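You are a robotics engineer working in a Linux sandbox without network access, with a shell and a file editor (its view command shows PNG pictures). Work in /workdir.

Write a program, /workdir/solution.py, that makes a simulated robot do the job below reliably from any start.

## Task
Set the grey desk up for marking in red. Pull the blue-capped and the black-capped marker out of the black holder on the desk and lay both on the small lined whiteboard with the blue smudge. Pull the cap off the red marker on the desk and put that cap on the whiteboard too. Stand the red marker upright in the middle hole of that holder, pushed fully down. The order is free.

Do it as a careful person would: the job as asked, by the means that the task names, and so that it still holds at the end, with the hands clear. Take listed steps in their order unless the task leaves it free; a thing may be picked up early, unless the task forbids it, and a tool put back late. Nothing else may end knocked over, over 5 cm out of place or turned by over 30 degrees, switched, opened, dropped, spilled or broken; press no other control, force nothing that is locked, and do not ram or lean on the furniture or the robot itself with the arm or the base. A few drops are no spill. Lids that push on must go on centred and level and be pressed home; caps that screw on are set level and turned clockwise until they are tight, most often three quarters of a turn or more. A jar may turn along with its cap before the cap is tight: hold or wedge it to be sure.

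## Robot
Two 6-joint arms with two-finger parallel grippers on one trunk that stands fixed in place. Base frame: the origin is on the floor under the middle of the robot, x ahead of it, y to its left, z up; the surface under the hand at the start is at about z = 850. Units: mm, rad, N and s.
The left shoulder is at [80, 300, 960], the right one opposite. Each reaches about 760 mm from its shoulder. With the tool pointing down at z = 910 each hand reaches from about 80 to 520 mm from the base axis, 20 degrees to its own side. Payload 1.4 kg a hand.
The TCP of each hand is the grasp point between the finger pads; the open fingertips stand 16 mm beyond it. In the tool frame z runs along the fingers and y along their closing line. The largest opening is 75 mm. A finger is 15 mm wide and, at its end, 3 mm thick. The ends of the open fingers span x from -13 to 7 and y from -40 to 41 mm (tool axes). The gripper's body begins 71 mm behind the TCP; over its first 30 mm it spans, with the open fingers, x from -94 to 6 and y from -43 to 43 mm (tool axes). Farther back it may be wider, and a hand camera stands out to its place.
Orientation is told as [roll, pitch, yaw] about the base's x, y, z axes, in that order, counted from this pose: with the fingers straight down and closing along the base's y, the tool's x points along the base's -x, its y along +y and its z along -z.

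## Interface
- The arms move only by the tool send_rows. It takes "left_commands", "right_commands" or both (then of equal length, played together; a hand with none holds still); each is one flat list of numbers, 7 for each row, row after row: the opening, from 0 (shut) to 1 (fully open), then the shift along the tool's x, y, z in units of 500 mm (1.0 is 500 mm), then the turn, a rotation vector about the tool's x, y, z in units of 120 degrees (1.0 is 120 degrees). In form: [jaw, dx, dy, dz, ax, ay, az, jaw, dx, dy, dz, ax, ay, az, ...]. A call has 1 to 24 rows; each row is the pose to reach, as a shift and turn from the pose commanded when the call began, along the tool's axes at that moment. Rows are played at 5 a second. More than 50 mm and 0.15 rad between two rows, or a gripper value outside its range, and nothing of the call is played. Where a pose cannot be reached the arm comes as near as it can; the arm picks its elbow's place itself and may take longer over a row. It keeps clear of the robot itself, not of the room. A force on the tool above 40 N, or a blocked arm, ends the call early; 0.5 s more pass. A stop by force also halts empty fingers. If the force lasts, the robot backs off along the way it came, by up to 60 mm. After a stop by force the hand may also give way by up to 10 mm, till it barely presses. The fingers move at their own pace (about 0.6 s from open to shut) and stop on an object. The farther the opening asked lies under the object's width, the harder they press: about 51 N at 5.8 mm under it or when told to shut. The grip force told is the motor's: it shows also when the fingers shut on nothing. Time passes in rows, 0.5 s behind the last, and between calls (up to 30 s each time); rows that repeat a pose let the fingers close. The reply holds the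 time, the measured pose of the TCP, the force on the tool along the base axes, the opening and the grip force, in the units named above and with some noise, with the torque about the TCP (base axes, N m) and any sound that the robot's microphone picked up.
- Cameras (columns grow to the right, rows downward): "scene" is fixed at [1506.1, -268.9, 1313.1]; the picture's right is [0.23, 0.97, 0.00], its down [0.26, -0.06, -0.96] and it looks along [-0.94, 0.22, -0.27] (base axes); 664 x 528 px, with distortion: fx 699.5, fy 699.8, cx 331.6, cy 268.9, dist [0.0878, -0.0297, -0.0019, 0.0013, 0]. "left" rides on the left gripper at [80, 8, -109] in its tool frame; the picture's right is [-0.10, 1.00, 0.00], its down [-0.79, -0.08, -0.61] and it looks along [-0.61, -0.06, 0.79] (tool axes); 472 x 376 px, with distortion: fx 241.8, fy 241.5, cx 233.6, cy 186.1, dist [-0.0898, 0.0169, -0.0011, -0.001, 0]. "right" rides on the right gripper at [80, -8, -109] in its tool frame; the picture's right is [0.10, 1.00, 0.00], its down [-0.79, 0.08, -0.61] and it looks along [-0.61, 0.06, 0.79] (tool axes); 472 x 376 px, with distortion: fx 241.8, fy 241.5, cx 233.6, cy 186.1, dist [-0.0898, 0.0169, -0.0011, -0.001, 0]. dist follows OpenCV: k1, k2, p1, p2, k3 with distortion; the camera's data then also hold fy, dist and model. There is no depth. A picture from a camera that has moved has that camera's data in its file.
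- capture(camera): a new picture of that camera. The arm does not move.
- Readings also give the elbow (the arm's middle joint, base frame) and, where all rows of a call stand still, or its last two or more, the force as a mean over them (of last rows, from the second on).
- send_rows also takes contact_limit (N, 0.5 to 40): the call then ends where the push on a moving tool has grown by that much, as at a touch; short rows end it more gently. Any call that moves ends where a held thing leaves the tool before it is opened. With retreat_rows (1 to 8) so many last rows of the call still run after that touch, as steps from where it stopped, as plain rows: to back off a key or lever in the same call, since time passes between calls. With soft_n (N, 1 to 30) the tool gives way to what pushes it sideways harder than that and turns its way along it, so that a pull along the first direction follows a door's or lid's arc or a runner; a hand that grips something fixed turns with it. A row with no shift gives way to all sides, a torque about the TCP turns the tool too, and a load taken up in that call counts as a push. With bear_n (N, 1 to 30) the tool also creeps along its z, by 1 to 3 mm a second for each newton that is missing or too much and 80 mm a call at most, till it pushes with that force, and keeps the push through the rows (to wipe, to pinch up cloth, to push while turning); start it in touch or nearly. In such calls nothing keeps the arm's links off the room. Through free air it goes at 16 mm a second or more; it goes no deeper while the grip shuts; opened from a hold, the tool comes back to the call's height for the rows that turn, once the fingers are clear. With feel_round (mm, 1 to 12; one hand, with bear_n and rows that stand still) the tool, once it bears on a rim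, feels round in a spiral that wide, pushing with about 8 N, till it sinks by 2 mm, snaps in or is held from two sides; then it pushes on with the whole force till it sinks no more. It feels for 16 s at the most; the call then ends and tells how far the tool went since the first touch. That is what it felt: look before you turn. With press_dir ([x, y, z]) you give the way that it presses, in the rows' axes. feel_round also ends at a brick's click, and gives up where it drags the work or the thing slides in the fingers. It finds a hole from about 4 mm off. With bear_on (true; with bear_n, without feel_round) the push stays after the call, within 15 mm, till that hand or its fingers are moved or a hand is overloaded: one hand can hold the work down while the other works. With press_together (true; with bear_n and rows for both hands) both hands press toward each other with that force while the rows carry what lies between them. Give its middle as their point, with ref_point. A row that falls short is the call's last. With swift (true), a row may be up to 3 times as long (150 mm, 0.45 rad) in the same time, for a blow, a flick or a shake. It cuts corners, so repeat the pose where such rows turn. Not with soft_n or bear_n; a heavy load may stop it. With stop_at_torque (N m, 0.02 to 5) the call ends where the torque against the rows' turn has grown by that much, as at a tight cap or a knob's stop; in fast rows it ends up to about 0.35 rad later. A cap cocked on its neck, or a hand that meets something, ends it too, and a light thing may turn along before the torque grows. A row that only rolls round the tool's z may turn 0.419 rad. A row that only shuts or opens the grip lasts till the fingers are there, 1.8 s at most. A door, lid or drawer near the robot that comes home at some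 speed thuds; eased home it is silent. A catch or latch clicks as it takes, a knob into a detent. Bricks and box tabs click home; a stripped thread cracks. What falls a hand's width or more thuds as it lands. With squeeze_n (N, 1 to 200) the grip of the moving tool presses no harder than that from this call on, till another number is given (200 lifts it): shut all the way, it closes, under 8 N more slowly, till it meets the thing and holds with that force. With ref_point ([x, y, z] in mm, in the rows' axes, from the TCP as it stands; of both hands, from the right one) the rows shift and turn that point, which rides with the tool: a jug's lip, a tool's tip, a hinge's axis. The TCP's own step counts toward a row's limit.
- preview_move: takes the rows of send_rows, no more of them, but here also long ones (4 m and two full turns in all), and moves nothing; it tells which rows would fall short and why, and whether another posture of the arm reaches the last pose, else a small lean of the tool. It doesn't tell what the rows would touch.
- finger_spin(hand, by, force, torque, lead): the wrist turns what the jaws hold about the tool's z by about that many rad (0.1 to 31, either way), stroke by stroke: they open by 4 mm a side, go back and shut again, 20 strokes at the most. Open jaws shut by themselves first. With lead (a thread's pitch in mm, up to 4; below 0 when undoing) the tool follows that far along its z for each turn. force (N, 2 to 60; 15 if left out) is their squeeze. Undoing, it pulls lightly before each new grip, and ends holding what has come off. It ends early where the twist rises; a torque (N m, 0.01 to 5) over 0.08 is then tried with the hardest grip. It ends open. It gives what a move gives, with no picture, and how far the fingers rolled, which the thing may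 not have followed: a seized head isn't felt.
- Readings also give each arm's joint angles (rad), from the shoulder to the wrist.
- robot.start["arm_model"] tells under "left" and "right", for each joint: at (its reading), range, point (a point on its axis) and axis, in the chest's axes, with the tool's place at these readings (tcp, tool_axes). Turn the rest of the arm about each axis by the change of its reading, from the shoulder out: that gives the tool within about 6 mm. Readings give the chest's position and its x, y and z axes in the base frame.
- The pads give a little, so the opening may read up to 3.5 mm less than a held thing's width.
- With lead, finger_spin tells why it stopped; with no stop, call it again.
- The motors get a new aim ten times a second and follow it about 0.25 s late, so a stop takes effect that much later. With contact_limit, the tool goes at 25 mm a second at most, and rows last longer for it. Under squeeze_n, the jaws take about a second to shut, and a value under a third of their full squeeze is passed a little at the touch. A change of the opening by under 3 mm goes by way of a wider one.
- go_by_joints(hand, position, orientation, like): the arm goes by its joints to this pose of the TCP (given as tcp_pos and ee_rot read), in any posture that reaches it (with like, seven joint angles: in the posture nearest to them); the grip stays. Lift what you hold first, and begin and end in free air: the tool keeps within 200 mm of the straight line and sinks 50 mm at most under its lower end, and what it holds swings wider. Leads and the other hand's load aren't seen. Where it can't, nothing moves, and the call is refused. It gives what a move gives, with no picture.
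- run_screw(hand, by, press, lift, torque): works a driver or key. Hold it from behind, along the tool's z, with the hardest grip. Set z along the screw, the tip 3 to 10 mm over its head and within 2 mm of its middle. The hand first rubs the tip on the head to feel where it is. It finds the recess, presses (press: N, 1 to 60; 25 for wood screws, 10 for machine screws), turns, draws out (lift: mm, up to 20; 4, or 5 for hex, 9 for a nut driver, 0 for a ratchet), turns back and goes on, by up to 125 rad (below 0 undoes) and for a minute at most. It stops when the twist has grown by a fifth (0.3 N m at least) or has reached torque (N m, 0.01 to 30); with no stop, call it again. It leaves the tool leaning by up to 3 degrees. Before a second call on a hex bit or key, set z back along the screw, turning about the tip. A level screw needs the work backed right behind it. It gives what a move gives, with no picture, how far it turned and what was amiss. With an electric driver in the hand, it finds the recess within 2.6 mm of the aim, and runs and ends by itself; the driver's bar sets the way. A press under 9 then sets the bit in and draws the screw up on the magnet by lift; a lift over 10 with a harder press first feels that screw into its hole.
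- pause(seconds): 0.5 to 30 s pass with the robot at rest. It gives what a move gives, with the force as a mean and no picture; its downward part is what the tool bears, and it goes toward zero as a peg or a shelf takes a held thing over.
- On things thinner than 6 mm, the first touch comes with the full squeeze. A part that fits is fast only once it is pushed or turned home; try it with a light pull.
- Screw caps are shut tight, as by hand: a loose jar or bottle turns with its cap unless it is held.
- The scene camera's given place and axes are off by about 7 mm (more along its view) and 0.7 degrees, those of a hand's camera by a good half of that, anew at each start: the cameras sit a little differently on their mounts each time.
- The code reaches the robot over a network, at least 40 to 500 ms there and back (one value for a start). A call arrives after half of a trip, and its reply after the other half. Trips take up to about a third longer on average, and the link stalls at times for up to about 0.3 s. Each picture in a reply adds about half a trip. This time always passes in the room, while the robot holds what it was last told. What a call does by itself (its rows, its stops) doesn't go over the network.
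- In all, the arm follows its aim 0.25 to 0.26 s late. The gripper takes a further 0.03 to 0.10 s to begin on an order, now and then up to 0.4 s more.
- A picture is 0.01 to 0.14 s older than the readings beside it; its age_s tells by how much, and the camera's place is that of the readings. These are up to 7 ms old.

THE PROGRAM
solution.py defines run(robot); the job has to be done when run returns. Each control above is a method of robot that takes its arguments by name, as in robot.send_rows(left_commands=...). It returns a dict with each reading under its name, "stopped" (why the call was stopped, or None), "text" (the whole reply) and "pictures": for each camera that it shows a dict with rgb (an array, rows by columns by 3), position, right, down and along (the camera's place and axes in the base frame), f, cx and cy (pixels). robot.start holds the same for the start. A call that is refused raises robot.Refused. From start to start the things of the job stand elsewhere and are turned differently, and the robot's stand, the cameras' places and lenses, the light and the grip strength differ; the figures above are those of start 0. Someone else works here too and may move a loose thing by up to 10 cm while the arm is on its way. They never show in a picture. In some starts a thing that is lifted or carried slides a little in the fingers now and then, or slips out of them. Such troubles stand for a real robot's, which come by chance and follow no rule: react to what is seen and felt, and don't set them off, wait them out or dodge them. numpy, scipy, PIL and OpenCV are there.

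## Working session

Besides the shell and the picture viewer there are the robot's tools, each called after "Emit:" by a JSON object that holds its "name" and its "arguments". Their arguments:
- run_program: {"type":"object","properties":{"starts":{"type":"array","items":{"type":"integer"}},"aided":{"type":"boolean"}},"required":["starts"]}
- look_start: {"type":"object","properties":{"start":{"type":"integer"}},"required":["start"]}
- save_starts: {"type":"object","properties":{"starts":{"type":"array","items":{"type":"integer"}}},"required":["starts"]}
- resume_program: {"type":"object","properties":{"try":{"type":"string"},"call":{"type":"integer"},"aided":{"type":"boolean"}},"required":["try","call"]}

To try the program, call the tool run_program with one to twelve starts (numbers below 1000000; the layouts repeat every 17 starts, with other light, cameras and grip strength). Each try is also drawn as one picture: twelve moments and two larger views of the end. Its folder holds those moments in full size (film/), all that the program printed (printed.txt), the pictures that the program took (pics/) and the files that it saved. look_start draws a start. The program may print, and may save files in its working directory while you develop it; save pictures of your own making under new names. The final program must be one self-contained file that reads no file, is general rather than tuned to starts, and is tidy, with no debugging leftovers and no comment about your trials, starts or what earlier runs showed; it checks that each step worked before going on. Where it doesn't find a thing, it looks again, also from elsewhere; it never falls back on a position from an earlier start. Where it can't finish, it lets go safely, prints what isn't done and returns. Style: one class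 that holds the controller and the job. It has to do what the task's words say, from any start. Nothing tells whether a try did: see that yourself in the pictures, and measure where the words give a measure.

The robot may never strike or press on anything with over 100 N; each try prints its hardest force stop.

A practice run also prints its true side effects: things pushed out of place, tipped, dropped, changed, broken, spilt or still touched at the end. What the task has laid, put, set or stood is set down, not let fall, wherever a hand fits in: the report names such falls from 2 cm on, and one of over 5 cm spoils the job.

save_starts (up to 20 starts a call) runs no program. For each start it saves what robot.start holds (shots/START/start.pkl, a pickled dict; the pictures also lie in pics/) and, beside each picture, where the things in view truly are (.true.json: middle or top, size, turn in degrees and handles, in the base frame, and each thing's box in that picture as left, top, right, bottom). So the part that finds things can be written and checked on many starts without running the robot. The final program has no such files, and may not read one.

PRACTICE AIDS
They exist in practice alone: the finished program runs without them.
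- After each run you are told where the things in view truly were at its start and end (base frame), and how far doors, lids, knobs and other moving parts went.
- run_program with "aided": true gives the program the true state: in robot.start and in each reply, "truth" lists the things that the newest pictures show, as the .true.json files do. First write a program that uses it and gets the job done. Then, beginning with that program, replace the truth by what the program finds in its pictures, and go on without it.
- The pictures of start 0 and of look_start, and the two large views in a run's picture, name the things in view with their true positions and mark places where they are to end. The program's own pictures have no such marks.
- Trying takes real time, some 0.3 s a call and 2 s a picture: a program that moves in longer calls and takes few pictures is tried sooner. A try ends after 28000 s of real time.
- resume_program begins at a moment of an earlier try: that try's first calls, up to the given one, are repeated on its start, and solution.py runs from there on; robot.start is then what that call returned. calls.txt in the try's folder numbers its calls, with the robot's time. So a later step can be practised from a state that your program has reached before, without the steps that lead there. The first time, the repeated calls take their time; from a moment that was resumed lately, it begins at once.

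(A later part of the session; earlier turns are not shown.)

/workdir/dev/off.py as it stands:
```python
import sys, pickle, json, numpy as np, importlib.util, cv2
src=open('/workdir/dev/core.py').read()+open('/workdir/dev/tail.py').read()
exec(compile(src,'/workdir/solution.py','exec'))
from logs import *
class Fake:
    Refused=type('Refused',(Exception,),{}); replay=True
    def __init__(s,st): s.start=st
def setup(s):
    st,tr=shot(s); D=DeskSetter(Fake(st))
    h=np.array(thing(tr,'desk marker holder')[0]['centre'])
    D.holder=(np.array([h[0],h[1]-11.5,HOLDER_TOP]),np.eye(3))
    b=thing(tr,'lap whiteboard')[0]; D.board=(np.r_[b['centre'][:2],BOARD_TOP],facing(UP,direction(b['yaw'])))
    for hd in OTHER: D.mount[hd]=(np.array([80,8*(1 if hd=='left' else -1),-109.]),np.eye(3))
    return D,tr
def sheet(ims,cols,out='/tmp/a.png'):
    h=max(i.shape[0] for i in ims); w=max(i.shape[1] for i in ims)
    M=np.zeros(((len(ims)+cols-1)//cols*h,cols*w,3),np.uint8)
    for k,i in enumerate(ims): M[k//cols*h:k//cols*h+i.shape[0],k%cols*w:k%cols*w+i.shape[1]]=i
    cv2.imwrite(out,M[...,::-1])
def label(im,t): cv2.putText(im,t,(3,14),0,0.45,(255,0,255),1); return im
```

```bash
cd /workdir; sed -n 920,1360p dev/core.py
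```

```text
        pose, mark = search(marker_score(view, *model), known, [30, 1, 12, 0, 30, 1.5])
        stayed, slid = (fit_edges([view], marker_outline(*model), [start], known, sigma) for start, sigma
                        in ((known, [5, 0.7, 2, 1, 3, 1]), (pose, [15, 0.7, 4, 1, 10, 1])))
        fit = slid if mark > 0.55 and slid.match > stayed.match + 0.15 else stayed
        DEBUG.say('grip', self.held[hand], mark, stayed.match, slid.match, fit.pose[0], fit.pose[1][:, 2], 'was', known[0], known[1][:, 2], 'slid', slid.pose[0], slid.pose[1][:, 2])  # DBG
        if fit.match > 0.3:
            self.grip[hand] = fit.pose

    def close_in(self, hand, model, pose, grip, heading, stand_offs, spread, sigma):
        """Brings the open fingers round a marker, with a look at each stand-off.

        Gives the marker's pose and the tool's pose for the grip.
        """
        views, starts, prior, skew = [], [], pose, np.eye(3)
        goal = hand_pose(grip, pose[0], pose[1][:, 2], heading)
        for back, rise in stand_offs:
            if views:
                self.steer(hand, stood_off(goal, back, rise))
            else:
                self.travel(hand, stood_off(goal, back, rise))
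            view = self.look(hand)
            expected = view.pivot + skew @ (pose[0] - view.pivot), skew @ pose[1]
            start, mark = search(marker_score(view, *model), expected, [14, 14, 10, 6, 6, 6] if views else spread)
            views, starts = views + [view], starts + [start]
            fit = fit_edges(views, marker_outline(*model), starts, prior, sigma, slack=view.tilt)
            DEBUG.say('close_in', model[0], mark, fit.match, fit.pose[0], fit.pose[1][:, 2], 'skew', np.degrees(rotvec_of(fit.skew)))  # DBG
            jumped = len(views) > 1 and np.linalg.norm(fit.pose[0] - pose[0]) > 12
            if mark * fit.match < (0.2 if len(views) > 1 else 0.36) or jumped:
                raise RuntimeError(f'{model[0]} is not where it was seen')
            pose, skew, starts = fit.pose, fit.skew, fit.seen
            origin, axes = hand_pose(grip, pose[0], pose[1][:, 2], heading)
            goal = origin, skew @ axes
        return pose, goal

    # ------------------------------------------------------------ taking and laying

    def pull(self, hand, thing):
        """Pulls a marker straight up out of the holder by its barrel; tells whether it is in reach."""
        self.park(OTHER[hand])
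        self.set_gap(hand, 42)
        pose, stand_offs = self.in_hole(self.holes[thing]), ((100, 45), (45, 0), (0, 0))
        options = [(grip_at(along, 9, lean), direction(self.bearing(hand, pose[0]) + swing), abs(swing) / 2 + 2 * along)
                   for along, lean in ((0, 18), (4, 12), (8, 7)) for swing in range(-60, 61, 10)]
        plan = self.choose_grip(hand, pose, options, stand_offs + ((0, 55), (55, 55)), 20, ignore=thing)
        if plan is None:
            return False
        self.doubted, self.last_seen[thing] = thing, pose[0]
        _, goal = self.close_in(hand, self.model(thing, standing=True), pose, *plan, stand_offs,
                                [25, 25, 15, 5, 5, 0], [20, 20, 6, 1.5, 1.5, 1])
        self.steer(hand, goal, within=2)
        self.seize(hand, thing, plan[0])
        self.doubted = None
        del self.holes[thing]
        self.steer(hand, stood_off(self.pose(hand), 0, HOLE_DEPTH + 25), step=8)
        self.steer(hand, stood_off(self.pose(hand), 55))
        return True

    def pick(self, hand, thing, pose, ways, leans):
        """Picks a lying thing up from above, with the fingertips down on the surface; tells whether it is in reach."""
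        self.park(OTHER[hand])
        self.set_gap(hand, 30)
        options = [(grip_at(0 if thing == 'cap' else 3, 10, lean, way), from_above(pose[1][:, 2], np.array(roll)),
                    roll ** 2 / 15 + abs(lean - leans[0]) + 10 * (way < 0))
                   for way, lean, roll in product(ways, leans, range(-36, 37, 4))]
        plan = self.choose_grip(hand, pose, options, ((0, 0), (40, 0)), 18)
        if plan is None:
            return False
        seen, goal = self.close_in(hand, self.model(thing), pose, *plan, ((45, 0), (12, 0)),
                                   [25, 25, 15, 6, 6, 15], [30, 30, 6, 2, 2, 30])
        self.last_seen[thing] = seen[0]
        self.steer(hand, stood_off(goal, 7), within=2)
        self.set_gap(hand, 21)
        self.touch_down(hand, 20)
        self.seize(hand, thing, plan[0])
        self.steer(hand, stood_off(self.pose(hand), 35))
        return True

    def take(self, thing, pose, hands):
        """Takes a thing that lies at a pose, or else stands in the holder, with the first free hand that can."""
        for hand in hands:
            if not self.held[hand] and (self.pick(hand, thing, pose, (1, -1), (8, 16, 25, 0)) if pose else
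                                        self.pull(hand, thing)):
                return
        raise RuntimeError(f'no free hand reaches {thing}')

    def plan_lay(self, hand, spots, cost_of, dip):
        """The best way to lay the held thing, dipping so, at one of the spots: (its pose, the tool's pose) or None."""
        picks, bearings, rolls = np.array(list(product(range(len(spots)), range(0, 360, 10), range(-24, 25, 8)))).T
        line, axes = spine(self.held[hand]), direction(bearings, dip)
        origins = spots[picks] + line[-1] * abs(np.sin(np.radians(dip)))
        tool = hand_pose(self.grip[hand], origins, axes, from_above(axes, rolls))
        now, shoulder = self.pose(hand), self.arms[hand].points[0]
        outward = unit((tool[0] - shoulder) * [1, 1, 0])
        stretch = ((tool[0] - shoulder) * outward).sum(1) - 300 * (tool[1][:, :, 2] * outward).sum(1)
        twist = angle_between(tool[1][:, :, 0], -outward)
        cost = (cost_of(placed(line, origins, facing(axes, UP))) + rolls ** 2 / 20 + twist / 10 +
                np.maximum(stretch - 415, 0) + np.maximum(twist - 100, 0) + np.maximum(390 - tool[0][:, 0], 0) / 2)
        if now[1][2, 2] < -0.8:
            cost += np.linalg.norm(tool[0] - now[0], axis=1) / 5 + angle_between(tool[1][:, :, 0], now[1][:, 0]) / 5
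        order = np.argsort(cost)
        for batch in (order[:150], order[150:6000:20]):
            best = self.choose(hand, (tool[0][batch], tool[1][batch]), cost[batch], ((0, 0), (0, 35)), room=30)
            if best is not None:
                best = batch[best]
                return (origins[best], facing(axes[best], UP)), (tool[0][best], tool[1][best])
        return None

    def plan_on_board(self, hand, dip):
        others = [placed(points, *self.board) for points in self.laid.values()]

        def cost_of(points):
            margin, apart = board_margin(self.board, points), np.full(len(points), np.inf)
            for other in others:
                apart = np.minimum(apart, np.linalg.norm(points[:, :, None] - other, axis=-1).min((1, 2)))
            cost = (2 * np.maximum(50 - margin, 0) + 2 * np.maximum(48 - apart, 0) +
                    np.linalg.norm(points.mean(1) - self.board[0], axis=1) / 10)
            return np.where((margin > 18) & (apart > 28), cost, np.inf)

        grid = np.array(list(product(np.arange(-105, 106, 15.0), np.arange(-75, 76, 15.0), [CAP_R])))
        return self.plan_lay(hand, placed(grid, *self.board), cost_of, dip)

    def plan_on_desk(self, hand, dip):
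        """A place between the arms, with the tail where the right hand wants it."""
        def cost_of(points):
            middle, axis = points.mean(1), points[:, -1] - points[:, 0]
            wanted = np.array([420, 30 if hand == 'right' and self.held[hand] != 'red' else -40, DESK])
            return np.linalg.norm(middle - wanted, axis=1) / 3 + angle_between(axis, direction(45)) / 2

        grid = np.array(list(product(np.arange(400, 481, 20.0), np.arange(-260, 141, 20.0), [DESK + CAP_R])))
        return self.plan_lay(hand, grid, cost_of, dip)

    def lay(self, hand, on_board):
        """Lays the held thing down flat, on the whiteboard if asked and within reach; tells whether it lies there."""
        thing = self.held[hand]
        self.park(OTHER[hand])
        for _ in range(4):
            if on_board:
                self.find_board()
            self.check_grip(hand)
            for dip in (0, 10, -10, 20, -20):
                plan = self.plan_on_board(hand, dip) if on_board else None
                pose, goal = plan or self.plan_on_desk(hand, dip) or (None, None)
                if goal:
                    break
            else:
                raise RuntimeError(f'there is no room to lay {thing} down')
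            origin, axes = self.pose(hand)
            if np.linalg.norm(origin - goal[0]) < 55 and np.linalg.norm(rotvec_of(axes.T @ goal[1])) < 0.25:
                break
            self.travel(hand, stood_off(goal, 0, 35))
        self.steer(hand, stood_off(goal, 0, 14))
        if not self.touch_down(hand, 44):
            raise RuntimeError(f'{thing} did not touch down')
        self.release(hand, 24)
        self.last_seen[thing] = pose[0]
        if plan:
            self.laid[thing] = (placed(spine(thing), *pose) - self.board[0]) @ self.board[1]
        self.steer(hand, stood_off(self.pose(hand), 35))
        return bool(plan)

    # ------------------------------------------------------------ the steps of the job

    def prepare(self):
        for thing in ('blue', 'black'):
            self.find(thing)
        for hand in ('right', 'left'):
            self.calibrate_wrist(hand)
        self.calibrate_scene()

    def hand_with(self, thing):
        return next((hand for hand in OTHER if self.held[hand] == thing), None)

    def put_on_board(self, thing):
        """Lays a thing on the whiteboard, by way of the desk if the hand that reaches it does not reach the board."""
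        for _ in range(3):
            if not self.hand_with(thing):
                self.find_board()
                pose = self.find(thing)
                if thing in self.laid:
                    return
                self.take(thing, pose, ('left', 'right'))
            if self.lay(self.hand_with(thing), on_board=True):
                return
        raise RuntimeError(f'no hand brings {thing} to the whiteboard')

    def red_grip_is_good(self):
        origin, axis = self.grip['right'][0], self.grip['right'][1][:, 2]
        along = MIDDLE - origin[0] / axis[0]
        return axis[0] < 0 and 60 < along < 94 and 0 < np.degrees(np.arcsin(-axis[2])) < 35

    def hold_red(self):
        """Gets the red marker into the right hand with its tail on the camera's side, laying it down anew if need be."""
        for _ in range(4):
            hand = self.hand_with('red')
            if hand:
                self.check_grip(hand)
                if hand == 'right' and self.red_grip_is_good():
                    return
                self.lay(hand, on_board=False)
            pose = self.find('red')
            if not (pose and self.pick('right', 'red', pose, [1], (15, 21, 9))):
                self.take('red', pose, ('right', 'left'))
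        raise RuntimeError('the red marker does not sit well in the right hand')

    def uncap(self):
        """The right hand holds the red marker upright and the left one pulls the cap off it."""
        self.hold_red()
        self.park('left')
        self.set_gap('left', 36)
        spots = np.array(list(product((450.0, 410, 370), (0, -60, 60), (DESK + 230, DESK + 270))))
        poses = hand_pose(self.grip['right'], spots, UP, np.tile(direction(70), (len(spots), 1)))
        best = self.choose('right', poses, np.abs(spots - spots[0]).sum(1) / 4, ((0, 0), (0, -130)), room=50) or 0
        self.travel('right', (poses[0][best], poses[1][best]))
        self.check_grip('right')
        origin, axes = self.pose('right')
        pose = origin + axes @ self.grip['right'][0], axes @ self.grip['right'][1]
        _, goal = self.close_in('left', self.model('red'), pose, grip_at(53, 6, 5), direction(-65),
                                ((100, -35), (45, 0), (0, 0)), [30, 30, 25, 9, 9, 0], [15, 15, 15, 4, 4, 1])
        self.steer('left', goal, within=2)
        self.seize('left', 'cap', grip_at(2, 6, 5))
        try:
            self.pull_apart(pose[1][:, 2])
        except RuntimeError:
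            self.sort_out_red()
            raise
        self.capped = False
        self.steer('left', stood_off(self.pose('left'), 70))

    def pull_apart(self, axis):
        """Pulls the hands apart along the marker, harder each time, until the cap comes off."""
        def apart():
            return (self.pose('left')[0] - self.pose('right')[0]) @ axis

        before, rest = apart(), {hand: self.motors[hand].aim for hand in OTHER}
        per_newton = {'left': self.pushing('left', axis), 'right': self.pushing('right', -axis)}
        for force in (14, 18, 22, 0):
            try:
                self.play({hand: np.linspace(self.motors[hand].aim, rest[hand] + force * per_newton[hand], 17)[1:]
                           for hand in OTHER})
            except RuntimeError:
                if not (all(self.held.values()) and 'blocked' in str(self.reading['stopped'])):
                    raise
            DEBUG.say('pull', force, apart() - before)  # DBG
            if apart() > before + 45:
                return
        raise RuntimeError('the cap does not come off')

    def sort_out_red(self):
        """After a pull that went wrong, looks whether the cap is off and which hand has what."""
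        if self.held['left'] and self.held['right']:
            self.release('left', 36)
            return
        hand = 'left' if self.held['left'] else 'right'
        if self.held[hand]:
            view = in_frame(self.look(hand), *self.pose(hand))
            whole = grip_at(53, 6, 5) if hand == 'left' else self.grip[hand]
            rest = (self.grip[hand], ['cap']) if hand == 'left' else (whole, ['plug', 'barrel', 'neck'])
            marks = [search(marker_score(view, 'red', parts), grip, [25, 1, 12, 0, 25, 1.5])[1]
                     for grip, parts in ((whole, ['barrel', 'cap']), rest)]
            self.capped = marks[0] > 0.7 or (hand == 'right' and marks[0] > marks[1])
            if self.capped:
                self.held[hand], self.grip[hand] = 'red', whole
                self.last_seen.pop('cap', None)

    def sight_red(self, expected, spread, standing=False):
        """The red marker's tail and axis about the middle hole, from the left hand's and the scene's camera."""
        views, model = [], self.model('red', standing)
        for camera in ('scene', 'left'):
            view = self.look(camera)
            holder = see(view, HOLDER, self.holder)
            if holder:
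                views.append(in_frame(view, *holder))
            elif camera == 'left':
                raise RuntimeError('the left hand does not see the holder')
        origin, axes = self.holder
        prior = (expected - origin) @ axes + MIDDLE * UP, np.eye(3)
        scores = [marker_score(view, *model) for view in views]
        pose, mark = search(lambda *poses: np.mean([score(*poses) for score in scores], 0), prior,
                            [spread, spread, spread, 9, 9, 0], 40000)
        fit = fit_edges(views, marker_outline(*model), [pose] * len(views), prior, [30, 30, 30, 6, 6, 1])
        axis = fit.pose[1][:, 2]
        DEBUG.say('sight', len(views), mark, fit.match, 'tail', axes @ (fit.pose[0] - MIDDLE * axis), 'axis', axes @ axis, 'c66', axes @ (fit.pose[0] - 5 * axis))  # DBG
        if mark < 0.6 or fit.match < 0.3:
            raise RuntimeError('the red marker does not show at the holder')
        return axes @ (fit.pose[0] - MIDDLE * axis), axes @ axis

    def watch_holder(self):
        """Sets the left hand's camera beside the holder, looking across the right hand's line; each time elsewhere."""
        self.set_gap('left', FULL_GAP)
        swings, distance = np.roll([-15, -30, 0, 15], -self.watches), 280 + 20 * (self.watches % 3)
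        self.watches += 1
        if not self.aim_camera('left', self.holder[0], distance, (34, 28, 40, 22), swings):
            raise RuntimeError('the left hand cannot see the holder')

    def stand_red(self):
        """Brings the red marker's tail over the middle hole by sight, lowers it in and pushes it down."""
        if not self.hand_with('red') and self.find('red') is None and self.check_red():
            return
        self.hold_red()
        self.find_holder()
        swings = np.arange(-50, 51, 10.0)
        poses = hand_pose(self.grip['right'], self.holder[0] + MIDDLE * UP, UP,
                          direction(self.bearing('right', self.holder[0]) + swings))
        self.park('left')
        best = self.choose('right', poses, np.abs(swings) / 2, ((0, 40), (0, 12)), room=10)
        if best is None:
            raise RuntimeError('the right hand cannot reach the holder')
        self.travel('right', (poses[0][best] + 40 * UP, poses[1][best]))
        self.watch_holder()
        tail = self.grip['right'][0] - MIDDLE * self.grip['right'][1][:, 2]

        def tail_at(pose):
            return pose[0] + pose[1] @ tail

        def line_up(expected, spread):
            """The tool's pose that has the marker upright with its tail in the hole's mouth."""
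            offset, axis = self.sight_red(self.holder[0] + expected, spread)
            pose = self.pose('right')
            axes = turn(np.cross(axis, UP) * (angle_between(axis, UP) > 1.2)) @ pose[1]
            return tail_at(pose) - offset - axes @ tail, axes

        def off(seat):
            return tail_at(self.pose('right')) - tail_at(seat)

        seat = line_up(tail_at(self.pose('right')) - self.holder[0], 30)
        for _ in range(5):
            self.steer('right', stood_off(seat, 0, 17), step=8)
            seat = line_up(off(seat), 15)
            for height in (11, 7, 4, 3.3, 2.6, 2):
                self.steer('right', stood_off(seat, 0, height), step=3)
                if height <= 4 and np.linalg.norm(off(seat)[:2]) < 0.9:
                    break
            self.steer('right', stood_off(seat, 0, -7), step=2.5, loaded=True)
            DEBUG.say('entered', off(seat))  # DBG
            if off(seat)[2] < -3.5:
                break
        else:
            raise RuntimeError('the red marker does not go into the hole')
        self.steer('right', stood_off(seat, 0, 10 - HOLE_DEPTH), step=4, loaded=True)
        self.touch_down('right', 20)
        motors = self.motors['right']
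        rest = self.joints['right'] + motors.bias
        for aim in (rest + DEAD_BAND * motors.drag + self.pushing('right', -5 * UP), rest):
            self.play({'right': np.linspace(motors.aim, aim, 4)})
        offset, _ = self.sight_red(self.holder[0] + off(seat), 10, standing=True)
        if offset[2] > 6 - HOLE_DEPTH:
            raise RuntimeError('the red marker does not go fully down')
        self.release('right', 34)
        self.holes['red'], self.seated = 0.0, True
        self.steer('right', stood_off(self.pose('right'), 60, 5))

    def check_red(self):
        """Looks whether the red marker stands upright and fully down in the middle hole."""
        self.park('right')
        self.find_holder()
        if 'left' in self.parked:
            self.watch_holder()
        self.seated = False
        offset, axis = self.sight_red(self.holder[0] - HOLE_DEPTH * UP + self.holes['red'] * self.holder[1][:, 1], 12,
                                      standing=True)
        self.seated = offset[2] < 4 - HOLE_DEPTH and np.linalg.norm(offset[:2]) < 8 and angle_between(axis, UP) < 10
        return self.seated

    def check_board(self):
        """Looks at the whiteboard and forgets each thing that does not lie on it."""
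        self.find_board()
        unseen = set(self.laid)
        for _, view in islice(self.survey(self.board[0]), 2):
            board = see(view, BOARD, self.board)
            for thing in sorted(unseen) if board else []:
                fit = self.see_lying(view, thing, board[0], (150, 150))
                if fit and board_margin(board, placed(spine(thing), *fit.seen[0])) > 3:
                    unseen.remove(thing)
            if not unseen:
                break
        for thing in unseen:
            del self.laid[thing]

    def check(self):
        self.check_red()
        self.check_board()
        self.checked = True

    def steps(self):
        """The steps of the job in their order: name, whether it is done, whether it can begin, how to do it."""
        laying = [(f'lay {thing} on the whiteboard', thing in self.laid, thing != 'cap' or not self.capped,
                   partial(self.put_on_board, thing)) for thing in ('blue', 'black', 'cap')]
        cleared = not any(thing in self.holes or self.hand_with(thing) for thing in ('blue', 'black'))
        steps = [*laying[:2], ('pull the cap off red', not self.capped, cleared, self.uncap), laying[2],
                 ('stand red in the middle hole', self.seated, not self.capped, self.stand_red)]
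        done = all(step[1] for step in steps)
        return steps + [('check the desk', done and self.checked, done, self.check)]

    def back_off(self):
        """Takes each hand that is near something away from it: up with a load, back without."""
        for hand in OTHER:
            pose = self.pose(hand)
            if min(self.clearance(hand, *pose)) < 35:
                moves = [(0, 45), (20, 45), (0, 25)] if self.held[hand] else [(50, 10), (50, 35), (30, 0), (0, 40)]
                goals = [stood_off(pose, *move) for move in moves]
                best = self.choose(hand, tuple(map(np.array, zip(*goals))), range(len(goals)), room=0)
                try:
                    self.steer(hand, goals[best or 0], step=10)
                except (RuntimeError, self.robot.Refused) as trouble:
                    print(f'Could not back off: {trouble}.')

    def attempt(self, name, step):
        try:
            DEBUG.say('=====', name)  # DBG
            step()
        except (RuntimeError, self.robot.Refused) as trouble:
            print(f'Could not {name}: {trouble}.')
            self.back_off()

    def let_go(self, things):
        for thing in things:
            if self.hand_with(thing):
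                self.attempt(f'put {thing} down', partial(self.lay, self.hand_with(thing), on_board=False))

    def run(self):
        for hand in OTHER:
            self.calibrate_camera(hand)
        self.attempt('get to know the desk', self.prepare)
        for _, index in product(range(4), range(len(self.steps()))):
            for _ in range(3):
                name, done, ready, step = self.steps()[index]
                if ready and not done:
                    self.checked = False
                    self.attempt(name, step)
            self.let_go(['blue', 'black'] + ['cap'] * (name == 'lay cap on the whiteboard'))
        self.let_go(['cap', 'red'])
        for hand in OTHER:
            self.attempt(f'take the {hand} hand away', partial(self.park, hand))
        undone = [name for name, done, _, _ in self.steps() if not done]
        print('Not done: ' + '; '.join(undone) + '.' if undone else 'The desk is set up.')


def run(robot):
    DeskSetter(robot).run()
```

```bash
cd /workdir; cat dev/tail.py; cat dev/ed.py; cat dev/calls.py; cat dev/sh.py; cat dev/rp.py
```

```text
# ======================================================= development harness
import pickle as _pk, time as _tm, os as _os, traceback as _tb
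np.set_printoptions(precision=2, suppress=True, linewidth=200)
class _Debug:
    n = 0; draw = None; rob = None
    out = None
    def put(s, *a): print(*a, file=s.out, flush=True)
    def say(s, *a):
        s.put('[%d]' % s.n, *[('%.2f' % x if isinstance(x, (float, np.floating)) else np.round(x, 2) if isinstance(x, list) else x) for x in a])
    def fit(s, views, outline, poses, seen, match):
        if s.draw: s.draw(s.n, views, outline, poses, seen, match)
DEBUG = _Debug()
class _Proxy:
    def __init__(s, r):
        s.r = r; s.start = r.start; s.Refused = r.Refused; s.log = [('start', {}, r.start)]; s.prev = {}; s.t0 = _tm.time()
        s.truth(r.start)
    def truth(s, o):
        names = ('blue marker', 'black marker', 'red marker', 'desk marker holder', 'lap whiteboard', 'marker cap')
        T = [t for t in o.get('truth') or [] if t['name'] in names and 'centre' in t]
        for t in T:
            key = (t['name'], tuple(t['centre']))
            if t['name'] == 'marker cap' and any(u['name'].endswith('marker') and 50 < np.linalg.norm(np.subtract(u['centre'], t['centre'])) < 60 for u in T): continue
            old = s.prev.get(t['name'])
            if old is None or np.linalg.norm(np.subtract(old, t['centre'])) > 1.9:
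                DEBUG.put('        T', t['name'], t['centre'], 'yaw', t['yaw'], 'tilt', t['tilt']); s.prev[t['name']] = t['centre']
    def __getattr__(s, name):
        def call(**k):
            o = getattr(s.r, name)(**k); s.log.append((name, k, o)); DEBUG.n = len(s.log) - 1
            for l in o['text'].split('\n'):
                if l and not l.startswith(('left_', 'right_', 'chest', 't:', 'taken')) and 'joints allow' not in l and 'stops so far' not in l: print('   !! [%d]' % DEBUG.n, l[:150])
            s.truth(o)
            if len(s.log) > 900: raise SystemError('too many calls')
            return o
        return call
def run(robot):
    import builtins
    DEBUG.out = open('debug.txt', 'w')
    def both(*a, **k):
        builtins.print(*a, **k)
        if 'file' not in k: builtins.print(*a, file=DEBUG.out)
    globals()['print'] = both
    p = _Proxy(robot)
    try: DeskSetter(p).run()
    except Exception: print(_tb.format_exc())
    finally:
        print('calls', len(p.log), 'pictures', sum(n == 'capture' for n, k, o in p.log), 'real s', round(_tm.time() - p.t0), 'cpu', round(_tm.process_time()))
        if getattr(robot, 'replay', False) is not True: _pk.dump(p.log, open('log.pkl', 'wb'))
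s=open('/workdir/dev/core.py').read()
def rep(a,b,n=1):
    global s
    assert s.count(a)==n,(a,s.count(a))
    s=s.replace(a,b)
def between(a,b,new):
    """replaces from the start of a up to (not including) b"""
    global s
    assert s.count(a)==1,(a,s.count(a))
    i=s.index(a); j=s.index(b,i+len(a)); s=s[:i]+new+s[j:]
def save(): open('/workdir/dev/core.py','w').write(s)
"""calls.py START first last: aims and readings of calls"""
from off import *
import glob
run=sorted(glob.glob('/workdir/runs/*_start%s'%sys.argv[1]))[-1]
L=pickle.load(open(run+'/log.pkl','rb'))
for n in range(int(sys.argv[2]),int(sys.argv[3])+1):
    name,k,o=L[n]
    if name!='send_rows': continue
    for h in OTHER:
        if h+'_commands' in k:
            r=np.array(k[h+'_commands']).reshape(-1,7)
            print(n,h,'t',o['t'],'rows',len(r),'last',(r[-1,1:4]*500).round(),(r[-1,4:]*120).round(),'pos',np.round(o[h+'_tcp_pos']),'q',np.round(o[h+'_joint angles'],2),'F',np.round(o[h+'_wrist_force']),(o['stopped'] or '')[:50])
"""sh.py START calls [scale] [cols]: shows the pictures of these calls"""
import sys,glob,pickle,cv2,numpy as np
a=sys.argv[1]; run=sorted(glob.glob('/workdir/runs/*_start%s'%a))[-1] if '_' not in a else '/workdir/runs/'+a
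L=pickle.load(open(run+'/log.pkl','rb')); S=float(sys.argv[3]) if len(sys.argv)>3 else 1; cols=int(sys.argv[4]) if len(sys.argv)>4 else 3
ims=[]
for n in map(int,sys.argv[2].split(',')):
    for c,p in L[n][2]['pictures'].items():
        im=cv2.resize(p['rgb'],(int(472*S),int(376*S)),interpolation=cv2.INTER_AREA if S<1.4 else cv2.INTER_CUBIC); cv2.putText(im,'%d %s'%(n,c),(3,14),0,0.5,(255,0,255),1); ims.append(im)
h,w=ims[0].shape[:2]; M=np.zeros(((len(ims)+cols-1)//cols*h,cols*w,3),np.uint8)
for k,i in enumerate(ims): M[k//cols*h:k//cols*h+h,k%cols*w:k%cols*w+w]=i
cv2.imwrite('/tmp/a.png',M[...,::-1])
"""rp.py [scale] START:calls[:outline] ... : best fit of each outline at these calls, whole picture"""
from off import *
import off, glob
S=float(sys.argv[1]); ims=[]
for arg in sys.argv[2:]:
    st,calls,*kind=arg.split(':'); want=[int(a) for a in calls.split(',')]
    run=sorted(glob.glob('/workdir/runs/*_start%s'%st))[-1]
    L=pickle.load(open(run+'/log.pkl','rb')); best={}
    def draw(n,views,outline,poses,seen,match):
        for v,e,p in zip(views,seen,poses):
            for k in want:
                if L[k][0]=='capture' and any(v.rgb is q['rgb'] for q in L[k][2]['pictures'].values()):
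                    key=(k,outline.__name__)
                    if match>best.get(key,(0,))[0]: best[key]=(match,pixels(v,placed(e.points,*p)),e.strength)
    DEBUG.draw=draw; DEBUG.out=open('/dev/null','w')
    class Replay(Fake):
        i=0
        def __getattr__(s,name):
            def call(**k):
                s.i+=1
                if s.i>=len(L) or L[s.i][0]!=name or (name=='capture' and L[s.i][1]!=k) or s.i>max(want)+1: raise KeyboardInterrupt
                return L[s.i][2]
            return call
    try: DeskSetter(off._Proxy(Replay(L[0][2]))).run()
    except KeyboardInterrupt: print('ended at',DEBUG.n)
    for k in want:
        rgb=next(iter(L[k][2]['pictures'].values()))['rgb']; s=S*472/rgb.shape[1]
        im=cv2.resize(rgb,None,fx=s,fy=s,interpolation=cv2.INTER_CUBIC); t='%s:%d'%(st,k)
        for (kk,name),(m,uv,w) in best.items():
            if kk==k:
                t+=' %s %.2f'%(name[:5],m)
                for u,x in zip(uv,w): cv2.circle(im,tuple(np.int32(np.round((u+.5)*s-.5))),1,(0,200,0) if x>.3 else (255,0,255),-1)
        ims.append(label(im,t))
sheet(ims,3)
```

Emit:
{"name": "run_program", "arguments": {"starts": [98,99,102,103,106,107,108,109], "aided": true}}

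```text
start 98: the program ran to its end; ended at 311 s after 182 calls; force stops 0; side effects: none; picture: runs/015_start98/film.png
truly, at the start (base frame, mm): blue marker middle [550.0, 7.0, 948.0], turned -90.0 degrees; lap whiteboard middle [456.0, 301.0, 852.0], turned -172.0 degrees; black marker middle [550.0, -70.0, 948.0], turned -50.0 degrees; red marker middle [469.0, -84.0, 856.0], turned 0.0 degrees; lap whiteboard top [456.0, 301.0, 855.0], turned -172.0 degrees; desk marker holder second hole top [550.0, -31.0, 882.0], turned -90.0 degrees; marker cap middle [550.0, -70.0, 1004.0], turned -50.0 degrees; board eraser middle [660.0, 115.0, 865.0], turned -6.0 degrees; desk marker holder middle [550.0, -20.0, 881.0], turned -90.0 degrees; marker cap middle [550.0, 7.0, 1004.0], turned -90.0 degrees; pendant reset key middle [702.0, -484.0, 897.0], slid to -0.0 (shut 0.0, open 2.0); board cleaner spray middle [670.0, 555.0, 962.0], turned 60.0 degrees; teach pendant middle [749.0, -463.0, 881.0], turned -89.0 degrees
truly, at the end (base frame, mm): blue marker middle [443.0, 294.0, 861.0], turned -29.0 degrees; lap whiteboard middle [456.0, 301.0, 852.0], turned -172.0 degrees; black marker middle [505.0, 300.0, 861.0], turned -28.0 degrees; red marker middle [552.0, -31.0, 948.0], turned -92.0 degrees; lap whiteboard top [456.0, 301.0, 855.0], turned -172.0 degrees; desk marker holder second hole top [550.0, -31.0, 882.0], turned -90.0 degrees; marker cap middle [471.0, 343.0, 862.0], turned -29.0 degrees; marker cap middle [397.0, 339.0, 862.0], turned 101.0 degrees; marker cap middle [533.0, 349.0, 862.0], turned -28.0 degrees; board eraser middle [660.0, 115.0, 865.0], turned -6.0 degrees; desk marker holder middle [550.0, -20.0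, 881.0], turned -90.0 degrees; pendant reset key middle [702.0, -484.0, 897.0], slid to -0.0 (shut 0.0, open 2.0); board cleaner spray middle [670.0, 555.0, 962.0], turned 60.0 degrees; teach pendant middle [749.0, -463.0, 881.0], turned -89.0 degrees; mug middle [805.0, 100.0, 897.0], turned 110.0 degrees
truly, parts that move: pendant reset key slides from 0 (shut) to 2 (open) mm: -0 at the start, -0 to -0 on the way, -0 at the end; board cleaner spray trigger turns from 0 (shut) to 20 (open) degrees: -0 at the start, -0 to -0 on the way, -0 at the end; laptop space bar slides from 0 (shut) to 2 (open) mm: -0 at the start, -0 to -0 on the way, -0 at the end
   !! [132] heard: pop
The desk is set up.
calls 183 pictures 71 real s 627 cpu 83

start 99: the program ran to its end; ended at 284 s after 163 calls; force stops 0; side effects: none; picture: runs/015_start99/film.png
truly, at the start (base frame, mm): blue marker middle [650.0, -43.0, 948.0], turned -90.0 degrees; lap whiteboard middle [543.0, 171.0, 852.0], turned -87.0 degrees; black marker middle [650.0, -120.0, 948.0], turned -50.0 degrees; red marker middle [569.0, -134.0, 856.0], turned 0.0 degrees; lap whiteboard top [543.0, 171.0, 855.0], turned -87.0 degrees; desk marker holder second hole top [650.0, -81.0, 882.0], turned -90.0 degrees; marker cap middle [569.0, -78.0, 857.0], turned 0.0 degrees; marker cap middle [650.0, -120.0, 1004.0], turned -50.0 degrees; desk marker holder middle [650.0, -70.0, 881.0], turned -90.0 degrees; marker cap middle [650.0, -43.0, 1004.0], turned -90.0 degrees; board eraser middle [760.0, 65.0, 865.0], turned -6.0 degrees; board cleaner spray middle [770.0, 505.0, 962.0], turned 60.0 degrees
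truly, at the end (base frame, mm): blue marker middle [503.0, 175.0, 861.0], turned 1.0 degrees; lap whiteboard middle [543.0, 171.0, 852.0], turned -87.0 degrees; black marker middle [545.0, 192.0, 861.0], turned 3.0 degrees; red marker middle [651.0, -82.0, 948.0], turned -94.0 degrees; lap whiteboard top [543.0, 171.0, 855.0], turned -87.0 degrees; desk marker holder second hole top [650.0, -81.0, 882.0], turned -90.0 degrees; marker cap middle [503.0, 231.0, 862.0], turned 1.0 degrees; marker cap middle [544.0, 248.0, 862.0], turned 3.0 degrees; marker cap middle [596.0, 230.0, 862.0], turned -179.0 degrees; desk marker holder middle [650.0, -70.0, 881.0], turned -90.0 degrees; board cleaner spray trigger middle [755.0, 478.0, 1030.0], turned to -0.0 degrees (shut 0.0, open 20.0); board cleaner spray middle [770.0, 505.0, 962.0], turned 60.0 degrees; board eraser middle [760.0, 65.0, 865.0], turned -6.0 degrees; pendant reset key middle [802.0, -534.0, 897.0], slid to -0.0 (shut 0.0, open 2.0)
truly, parts that move: board cleaner spray trigger turns from 0 (shut) to 20 (open) degrees: -0 at the start, -0 to -0 on the way, -0 at the end; pendant reset key slides from 0 (shut) to 2 (open) mm: -0 at the start, -0 to -0 on the way, -0 at the end; laptop space bar slides from 0 (shut) to 2 (open) mm: -0 at the start, -0 to -0 on the way, -0 at the end
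   !! [113] heard: pop
The desk is set up.
calls 164 pictures 62 real s 552 cpu 29

start 102: the program ran to its end; ended at 307 s after 175 calls; force stops 0; side effects: none; picture: runs/015_start102/film.png
truly, at the start (base frame, mm): blue marker middle [600.0, -43.0, 948.0], turned -90.0 degrees; lap whiteboard middle [463.0, 185.0, 852.0], turned -92.0 degrees; black marker middle [600.0, -120.0, 948.0], turned -50.0 degrees; red marker middle [519.0, -134.0, 856.0], turned 0.0 degrees; lap whiteboard top [463.0, 185.0, 855.0], turned -92.0 degrees; desk marker holder second hole top [600.0, -81.0, 882.0], turned -90.0 degrees; marker cap middle [519.0, -78.0, 857.0], turned 0.0 degrees; marker cap middle [600.0, -120.0, 1004.0], turned -50.0 degrees; desk marker holder middle [600.0, -70.0, 881.0], turned -90.0 degrees; marker cap middle [600.0, -43.0, 1004.0], turned -90.0 degrees; board eraser middle [710.0, 65.0, 865.0], turned -6.0 degrees; board cleaner spray middle [720.0, 505.0, 962.0], turned 60.0 degrees
truly, at the end (base frame, mm): blue marker middle [465.0, 175.0, 861.0], turned -19.0 degrees; lap whiteboard middle [463.0, 185.0, 852.0], turned -92.0 degrees; black marker middle [410.0, 218.0, 861.0], turned -177.0 degrees; red marker middle [602.0, -79.0, 948.0], turned -100.0 degrees; lap whiteboard top [463.0, 185.0, 855.0], turned -92.0 degrees; desk marker holder second hole top [601.0, -81.0, 882.0], turned -90.0 degrees; marker cap middle [483.0, 228.0, 862.0], turned -19.0 degrees; marker cap middle [410.0, 162.0, 862.0], turned -177.0 degrees; marker cap middle [517.0, 146.0, 862.0], turned 161.0 degrees; desk marker holder middle [600.0, -69.0, 881.0], turned -90.0 degrees; board cleaner spray middle [720.0, 505.0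, 962.0], turned 60.0 degrees; board eraser middle [710.0, 65.0, 865.0], turned -6.0 degrees; pendant reset key middle [752.0, -534.0, 897.0], slid to -0.0 (shut 0.0, open 2.0); teach pendant middle [799.0, -513.0, 881.0], turned -89.0 degrees; used paper cup middle [825.0, 510.0, 906.0], turned -90.0 degrees
truly, parts that move: board cleaner spray trigger turns from 0 (shut) to 20 (open) degrees: -0 at the start, -0 to -0 on the way, -0 at the end; laptop space bar slides from 0 (shut) to 2 (open) mm: -0 at the start, -0 to -0 on the way, -0 at the end; pendant reset key slides from 0 (shut) to 2 (open) mm: -0 at the start, -0 to -0 on the way, -0 at the end
Could not lay black on the whiteboard: black is not where it was seen.
   !! [124] heard: pop
The desk is set up.
calls 176 pictures 69 real s 572 cpu 33

start 103: the program ran to its end; ended at 232 s after 154 calls; force stops 0; side effects: none; picture: runs/015_start103/film.png
truly, at the start (base frame, mm): blue marker middle [600.0, -93.0, 948.0], turned -90.0 degrees; lap whiteboard middle [468.0, 86.0, 852.0], turned 2.0 degrees; black marker middle [600.0, -170.0, 948.0], turned -50.0 degrees; red marker middle [519.0, -184.0, 856.0], turned 0.0 degrees; lap whiteboard top [468.0, 86.0, 855.0], turned 2.0 degrees; desk marker holder second hole top [600.0, -131.0, 882.0], turned -90.0 degrees; marker cap middle [519.0, -128.0, 857.0], turned 0.0 degrees; marker cap middle [600.0, -170.0, 1004.0], turned -50.0 degrees; desk marker holder middle [600.0, -120.0, 881.0], turned -90.0 degrees; marker cap middle [600.0, -93.0, 1004.0], turned -90.0 degrees; board cleaner spray middle [720.0, 455.0, 962.0], turned 60.0 degrees; board eraser middle [710.0, 15.0, 865.0], turned -6.0 degrees
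truly, at the end (base frame, mm): blue marker middle [475.0, 94.0, 861.0], turned 141.0 degrees; lap whiteboard middle [468.0, 87.0, 852.0], turned 2.0 degrees; black marker middle [406.0, 99.0, 861.0], turned -37.0 degrees; red marker middle [603.0, -132.0, 948.0], turned -139.0 degrees; lap whiteboard top [468.0, 87.0, 855.0], turned 2.0 degrees; desk marker holder second hole top [601.0, -131.0, 882.0], turned -90.0 degrees; marker cap middle [442.0, 143.0, 862.0], turned -38.0 degrees; desk marker holder middle [601.0, -120.0, 881.0], turned -90.0 degrees; marker cap middle [439.0, 51.0, 862.0], turned 141.0 degrees; marker cap middle [499.0, 46.0, 862.0], turned 140.0 degrees; board eraser middle [710.0, 15.0, 865.0], turned -6.0 degrees; pendant reset key middle [752.0, -584.0, 897.0], slid to -0.0 (shut 0.0, open 2.0)
truly, parts that move: board cleaner spray trigger turns from 0 (shut) to 20 (open) degrees: -0 at the start, -0 to -0 on the way, -0 at the end; pendant reset key slides from 0 (shut) to 2 (open) mm: -0 at the start, -0 to -0 on the way, -0 at the end; laptop space bar slides from 0 (shut) to 2 (open) mm: -0 at the start, -0 to -0 on the way, -0 at the end
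   !! [105] heard: pop
The desk is set up.
calls 155 pictures 61 real s 483 cpu 29

start 106: the program ran to its end; ended at 236 s after 159 calls; force stops 0; side effects: none; picture: runs/015_start106/film.png
truly, at the start (base frame, mm): blue marker middle [600.0, -43.0, 948.0], turned -90.0 degrees; lap whiteboard middle [466.0, 182.0, 852.0], turned 0.0 degrees; black marker middle [600.0, -120.0, 948.0], turned -50.0 degrees; red marker middle [519.0, -134.0, 856.0], turned 0.0 degrees; lap whiteboard top [466.0, 182.0, 855.0], turned 0.0 degrees; desk marker holder second hole top [600.0, -81.0, 882.0], turned -90.0 degrees; marker cap middle [519.0, -78.0, 857.0], turned 0.0 degrees; marker cap middle [600.0, -120.0, 1004.0], turned -50.0 degrees; desk marker holder middle [600.0, -70.0, 881.0], turned -90.0 degrees; marker cap middle [600.0, -43.0, 1004.0], turned -90.0 degrees; board cleaner spray middle [720.0, 505.0, 962.0], turned 60.0 degrees; board eraser middle [710.0, 65.0, 865.0], turned -6.0 degrees; pendant reset key middle [752.0, -534.0, 897.0], slid to -0.0 (shut 0.0, open 2.0)
truly, at the end (base frame, mm): blue marker middle [407.0, 174.0, 861.0], turned -39.0 degrees; lap whiteboard middle [466.0, 182.0, 852.0], turned 0.0 degrees; black marker middle [487.0, 183.0, 861.0], turned 153.0 degrees; red marker middle [605.0, -79.0, 948.0], turned -99.0 degrees; lap whiteboard top [466.0, 182.0, 855.0], turned 0.0 degrees; desk marker holder second hole top [603.0, -80.0, 882.0], turned -89.0 degrees; marker cap middle [443.0, 218.0, 862.0], turned -39.0 degrees; marker cap middle [374.0, 237.0, 862.0], turned 91.0 degrees; marker cap middle [460.0, 134.0, 862.0], turned 153.0 degrees; desk marker holder middle [603.0, -69.0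, 881.0], turned -89.0 degrees; board cleaner spray middle [720.0, 505.0, 962.0], turned 60.0 degrees; board eraser middle [710.0, 65.0, 865.0], turned -6.0 degrees; pendant reset key middle [752.0, -534.0, 897.0], slid to -0.0 (shut 0.0, open 2.0); teach pendant middle [799.0, -513.0, 881.0], turned -89.0 degrees; used paper cup middle [825.0, 510.0, 906.0], turned -90.0 degrees
truly, parts that move: pendant reset key slides from 0 (shut) to 2 (open) mm: -0 at the start, -0 to -0 on the way, -0 at the end; board cleaner spray trigger turns from 0 (shut) to 20 (open) degrees: -0 at the start, -0 to -0 on the way, -0 at the end; laptop space bar slides from 0 (shut) to 2 (open) mm: -0 at the start, -0 to -0 on the way, -0 at the end
   !! [107] heard: pop
The desk is set up.
calls 160 pictures 63 real s 495 cpu 37

start 107: the program ran to its end; ended at 243 s after 152 calls; force stops 0; side effects: none; picture: runs/015_start107/film.png
truly, at the start (base frame, mm): blue marker middle [550.0, -43.0, 948.0], turned -90.0 degrees; lap whiteboard middle [471.0, 255.0, 852.0], turned 176.0 degrees; black marker middle [550.0, -120.0, 948.0], turned -50.0 degrees; red marker middle [469.0, -134.0, 856.0], turned 0.0 degrees; lap whiteboard top [471.0, 255.0, 855.0], turned 176.0 degrees; desk marker holder second hole top [550.0, -81.0, 882.0], turned -90.0 degrees; marker cap middle [469.0, -78.0, 857.0], turned 0.0 degrees; marker cap middle [550.0, -120.0, 1004.0], turned -50.0 degrees; desk marker holder middle [550.0, -70.0, 881.0], turned -90.0 degrees; marker cap middle [550.0, -43.0, 1004.0], turned -90.0 degrees; board eraser middle [660.0, 65.0, 865.0], turned -6.0 degrees; board cleaner spray middle [670.0, 505.0, 962.0], turned 60.0 degrees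; pendant reset key middle [702.0, -534.0, 897.0], slid to -0.0 (shut 0.0, open 2.0); teach pendant middle [749.0, -513.0, 881.0], turned -89.0 degrees; used paper cup middle [775.0, 510.0, 906.0], turned -90.0 degrees
truly, at the end (base frame, mm): blue marker middle [434.0, 261.0, 861.0], turned -148.0 degrees; lap whiteboard middle [471.0, 255.0, 852.0], turned 176.0 degrees; black marker middle [512.0, 266.0, 861.0], turned 35.0 degrees; red marker middle [552.0, -81.0, 948.0], turned -109.0 degrees; lap whiteboard top [471.0, 255.0, 855.0], turned 176.0 degrees; desk marker holder second hole top [550.0, -81.0, 882.0], turned -90.0 degrees; marker cap middle [465.0, 214.0, 862.0], turned -148.0 degrees; marker cap middle [398.0, 210.0, 862.0], turned -138.0 degrees; marker cap middle [544.0, 220.0, 862.0], turned 35.0 degrees; desk marker holder middle [550.0, -70.0, 881.0], turned -90.0 degrees; board cleaner spray trigger middle [655.0, 478.0, 1030.0], turned to -0.0 degrees (shut 0.0, open 20.0); board cleaner spray middle [670.0, 505.0, 962.0], turned 60.0 degrees; board eraser middle [660.0, 65.0, 865.0], turned -6.0 degrees; pendant reset key middle [702.0, -534.0, 897.0], slid to -0.0 (shut 0.0, open 2.0); teach pendant middle [749.0, -513.0, 881.0], turned -89.0 degrees; used paper cup middle [775.0, 510.0, 906.0], turned -90.0 degrees
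truly, parts that move: pendant reset key slides from 0 (shut) to 2 (open) mm: -0 at the start, -0 to -0 on the way, -0 at the end; board cleaner spray trigger turns from 0 (shut) to 20 (open) degrees: -0 at the start, -0 to -0 on the way, -0 at the end; laptop space bar slides from 0 (shut) to 2 (open) mm: -0 at the start, -0 to -0 on the way, -0 at the end
   !! [102] heard: pop
The desk is set up.
calls 153 pictures 60 real s 498 cpu 28

start 108: the program ran to its end; ended at 231 s after 154 calls; force stops 0; side effects: none; picture: runs/015_start108/film.png
truly, at the start (base frame, mm): blue marker middle [550.0, -43.0, 948.0], turned -90.0 degrees; lap whiteboard middle [465.0, 188.0, 852.0], turned -93.0 degrees; black marker middle [550.0, -120.0, 948.0], turned -50.0 degrees; red marker middle [469.0, -134.0, 856.0], turned 0.0 degrees; lap whiteboard top [465.0, 188.0, 855.0], turned -93.0 degrees; desk marker holder second hole top [550.0, -81.0, 882.0], turned -90.0 degrees; marker cap middle [469.0, -78.0, 857.0], turned 0.0 degrees; marker cap middle [550.0, -120.0, 1004.0], turned -50.0 degrees; desk marker holder middle [550.0, -70.0, 881.0], turned -90.0 degrees; marker cap middle [550.0, -43.0, 1004.0], turned -90.0 degrees; board cleaner spray middle [670.0, 505.0, 962.0], turned 60.0 degrees; board eraser middle [660.0, 65.0, 865.0], turned -6.0 degrees; pendant reset key middle [702.0, -534.0, 897.0], slid to -0.0 (shut 0.0, open 2.0); teach pendant middle [749.0, -513.0, 881.0], turned -89.0 degrees; used paper cup middle [775.0, 510.0, 906.0], turned -90.0 degrees
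truly, at the end (base frame, mm): blue marker middle [445.0, 198.0, 861.0], turned 171.0 degrees; lap whiteboard middle [465.0, 188.0, 852.0], turned -93.0 degrees; black marker middle [506.0, 183.0, 861.0], turned -6.0 degrees; red marker middle [553.0, -81.0, 948.0], turned -107.0 degrees; lap whiteboard top [465.0, 188.0, 855.0], turned -93.0 degrees; desk marker holder second hole top [551.0, -81.0, 882.0], turned -89.0 degrees; marker cap middle [402.0, 253.0, 862.0], turned 1.0 degrees; marker cap middle [515.0, 238.0, 862.0], turned -7.0 degrees; marker cap middle [437.0, 142.0, 862.0], turned 171.0 degrees; desk marker holder middle [551.0, -69.0, 881.0], turned -89.0 degrees; board cleaner spray middle [670.0, 505.0, 962.0], turned 60.0 degrees; board eraser middle [660.0, 65.0, 865.0], turned -6.0 degrees; pendant reset key middle [702.0, -534.0, 897.0], slid to -0.0 (shut 0.0, open 2.0); teach pendant middle [749.0, -513.0, 881.0], turned -89.0 degrees; used paper cup middle [775.0, 510.0, 906.0], turned -90.0 degrees
truly, parts that move: pendant reset key slides from 0 (shut) to 2 (open) mm: -0 at the start, -0 to -0 on the way, -0 at the end; board cleaner spray trigger turns from 0 (shut) to 20 (open) degrees: -0 at the start, -0 to -0 on the way, -0 at the end; laptop space bar slides from 0 (shut) to 2 (open) mm: -0 at the start, -0 to -0 on the way, -0 at the end
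   !! [106] heard: pop
The desk is set up.
calls 155 pictures 61 real s 486 cpu 28

start 109: the program ran to its end; ended at 212 s after 158 calls; force stops 0; side effects: none; picture: runs/015_start109/film.png
truly, at the start (base frame, mm): blue marker middle [550.0, -43.0, 948.0], turned -90.0 degrees; lap whiteboard middle [438.0, 208.0, 852.0], turned -104.0 degrees; black marker middle [550.0, -120.0, 948.0], turned -50.0 degrees; red marker middle [469.0, -134.0, 856.0], turned 0.0 degrees; lap whiteboard top [438.0, 208.0, 855.0], turned -104.0 degrees; desk marker holder second hole top [550.0, -81.0, 882.0], turned -90.0 degrees; marker cap middle [469.0, -78.0, 857.0], turned 0.0 degrees; marker cap middle [550.0, -120.0, 1004.0], turned -50.0 degrees; desk marker holder middle [550.0, -70.0, 881.0], turned -90.0 degrees; marker cap middle [550.0, -43.0, 1004.0], turned -90.0 degrees; board cleaner spray trigger middle [655.0, 478.0, 1030.0], turned to -0.0 degrees (shut 0.0, open 20.0); board cleaner spray middle [670.0, 505.0, 962.0], turned 60.0 degrees; board eraser middle [660.0, 65.0, 865.0], turned -6.0 degrees; pendant reset key middle [702.0, -534.0, 897.0], slid to -0.0 (shut 0.0, open 2.0); teach pendant middle [749.0, -513.0, 881.0], turned -89.0 degrees; used paper cup middle [775.0, 510.0, 906.0], turned -90.0 degrees
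truly, at the end (base frame, mm): blue marker middle [438.0, 206.0, 861.0], turned -19.0 degrees; lap whiteboard middle [437.0, 208.0, 852.0], turned -104.0 degrees; black marker middle [398.0, 231.0, 861.0], turned -17.0 degrees; red marker middle [553.0, -79.0, 948.0], turned -110.0 degrees; lap whiteboard top [437.0, 208.0, 855.0], turned -104.0 degrees; desk marker holder second hole top [551.0, -81.0, 882.0], turned -90.0 degrees; marker cap middle [417.0, 284.0, 862.0], turned -17.0 degrees; marker cap middle [457.0, 258.0, 862.0], turned -19.0 degrees; marker cap middle [479.0, 169.0, 862.0], turned 160.0 degrees; desk marker holder middle [551.0, -70.0, 881.0], turned -90.0 degrees; board cleaner spray trigger middle [655.0, 478.0, 1030.0], turned to -0.0 degrees (shut 0.0, open 20.0); board cleaner spray middle [670.0, 505.0, 962.0], turned 60.0 degrees; board eraser middle [660.0, 65.0, 865.0], turned -6.0 degrees; pendant reset key middle [702.0, -534.0, 897.0], slid to -0.0 (shut 0.0, open 2.0); used paper cup middle [775.0, 510.0, 906.0], turned -90.0 degrees; teach pendant middle [749.0, -513.0, 881.0], turned -89.0 degrees
truly, parts that move: board cleaner spray trigger turns from 0 (shut) to 20 (open) degrees: -0 at the start, -0 to -0 on the way, -0 at the end; pendant reset key slides from 0 (shut) to 2 (open) mm: -0 at the start, -0 to -0 on the way, -0 at the end; laptop space bar slides from 0 (shut) to 2 (open) mm: -0 at the start, -0 to -0 on the way, -0 at the end
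   !! [109] heard: pop
The desk is set up.
calls 159 pictures 60 real s 445 cpu 28
```

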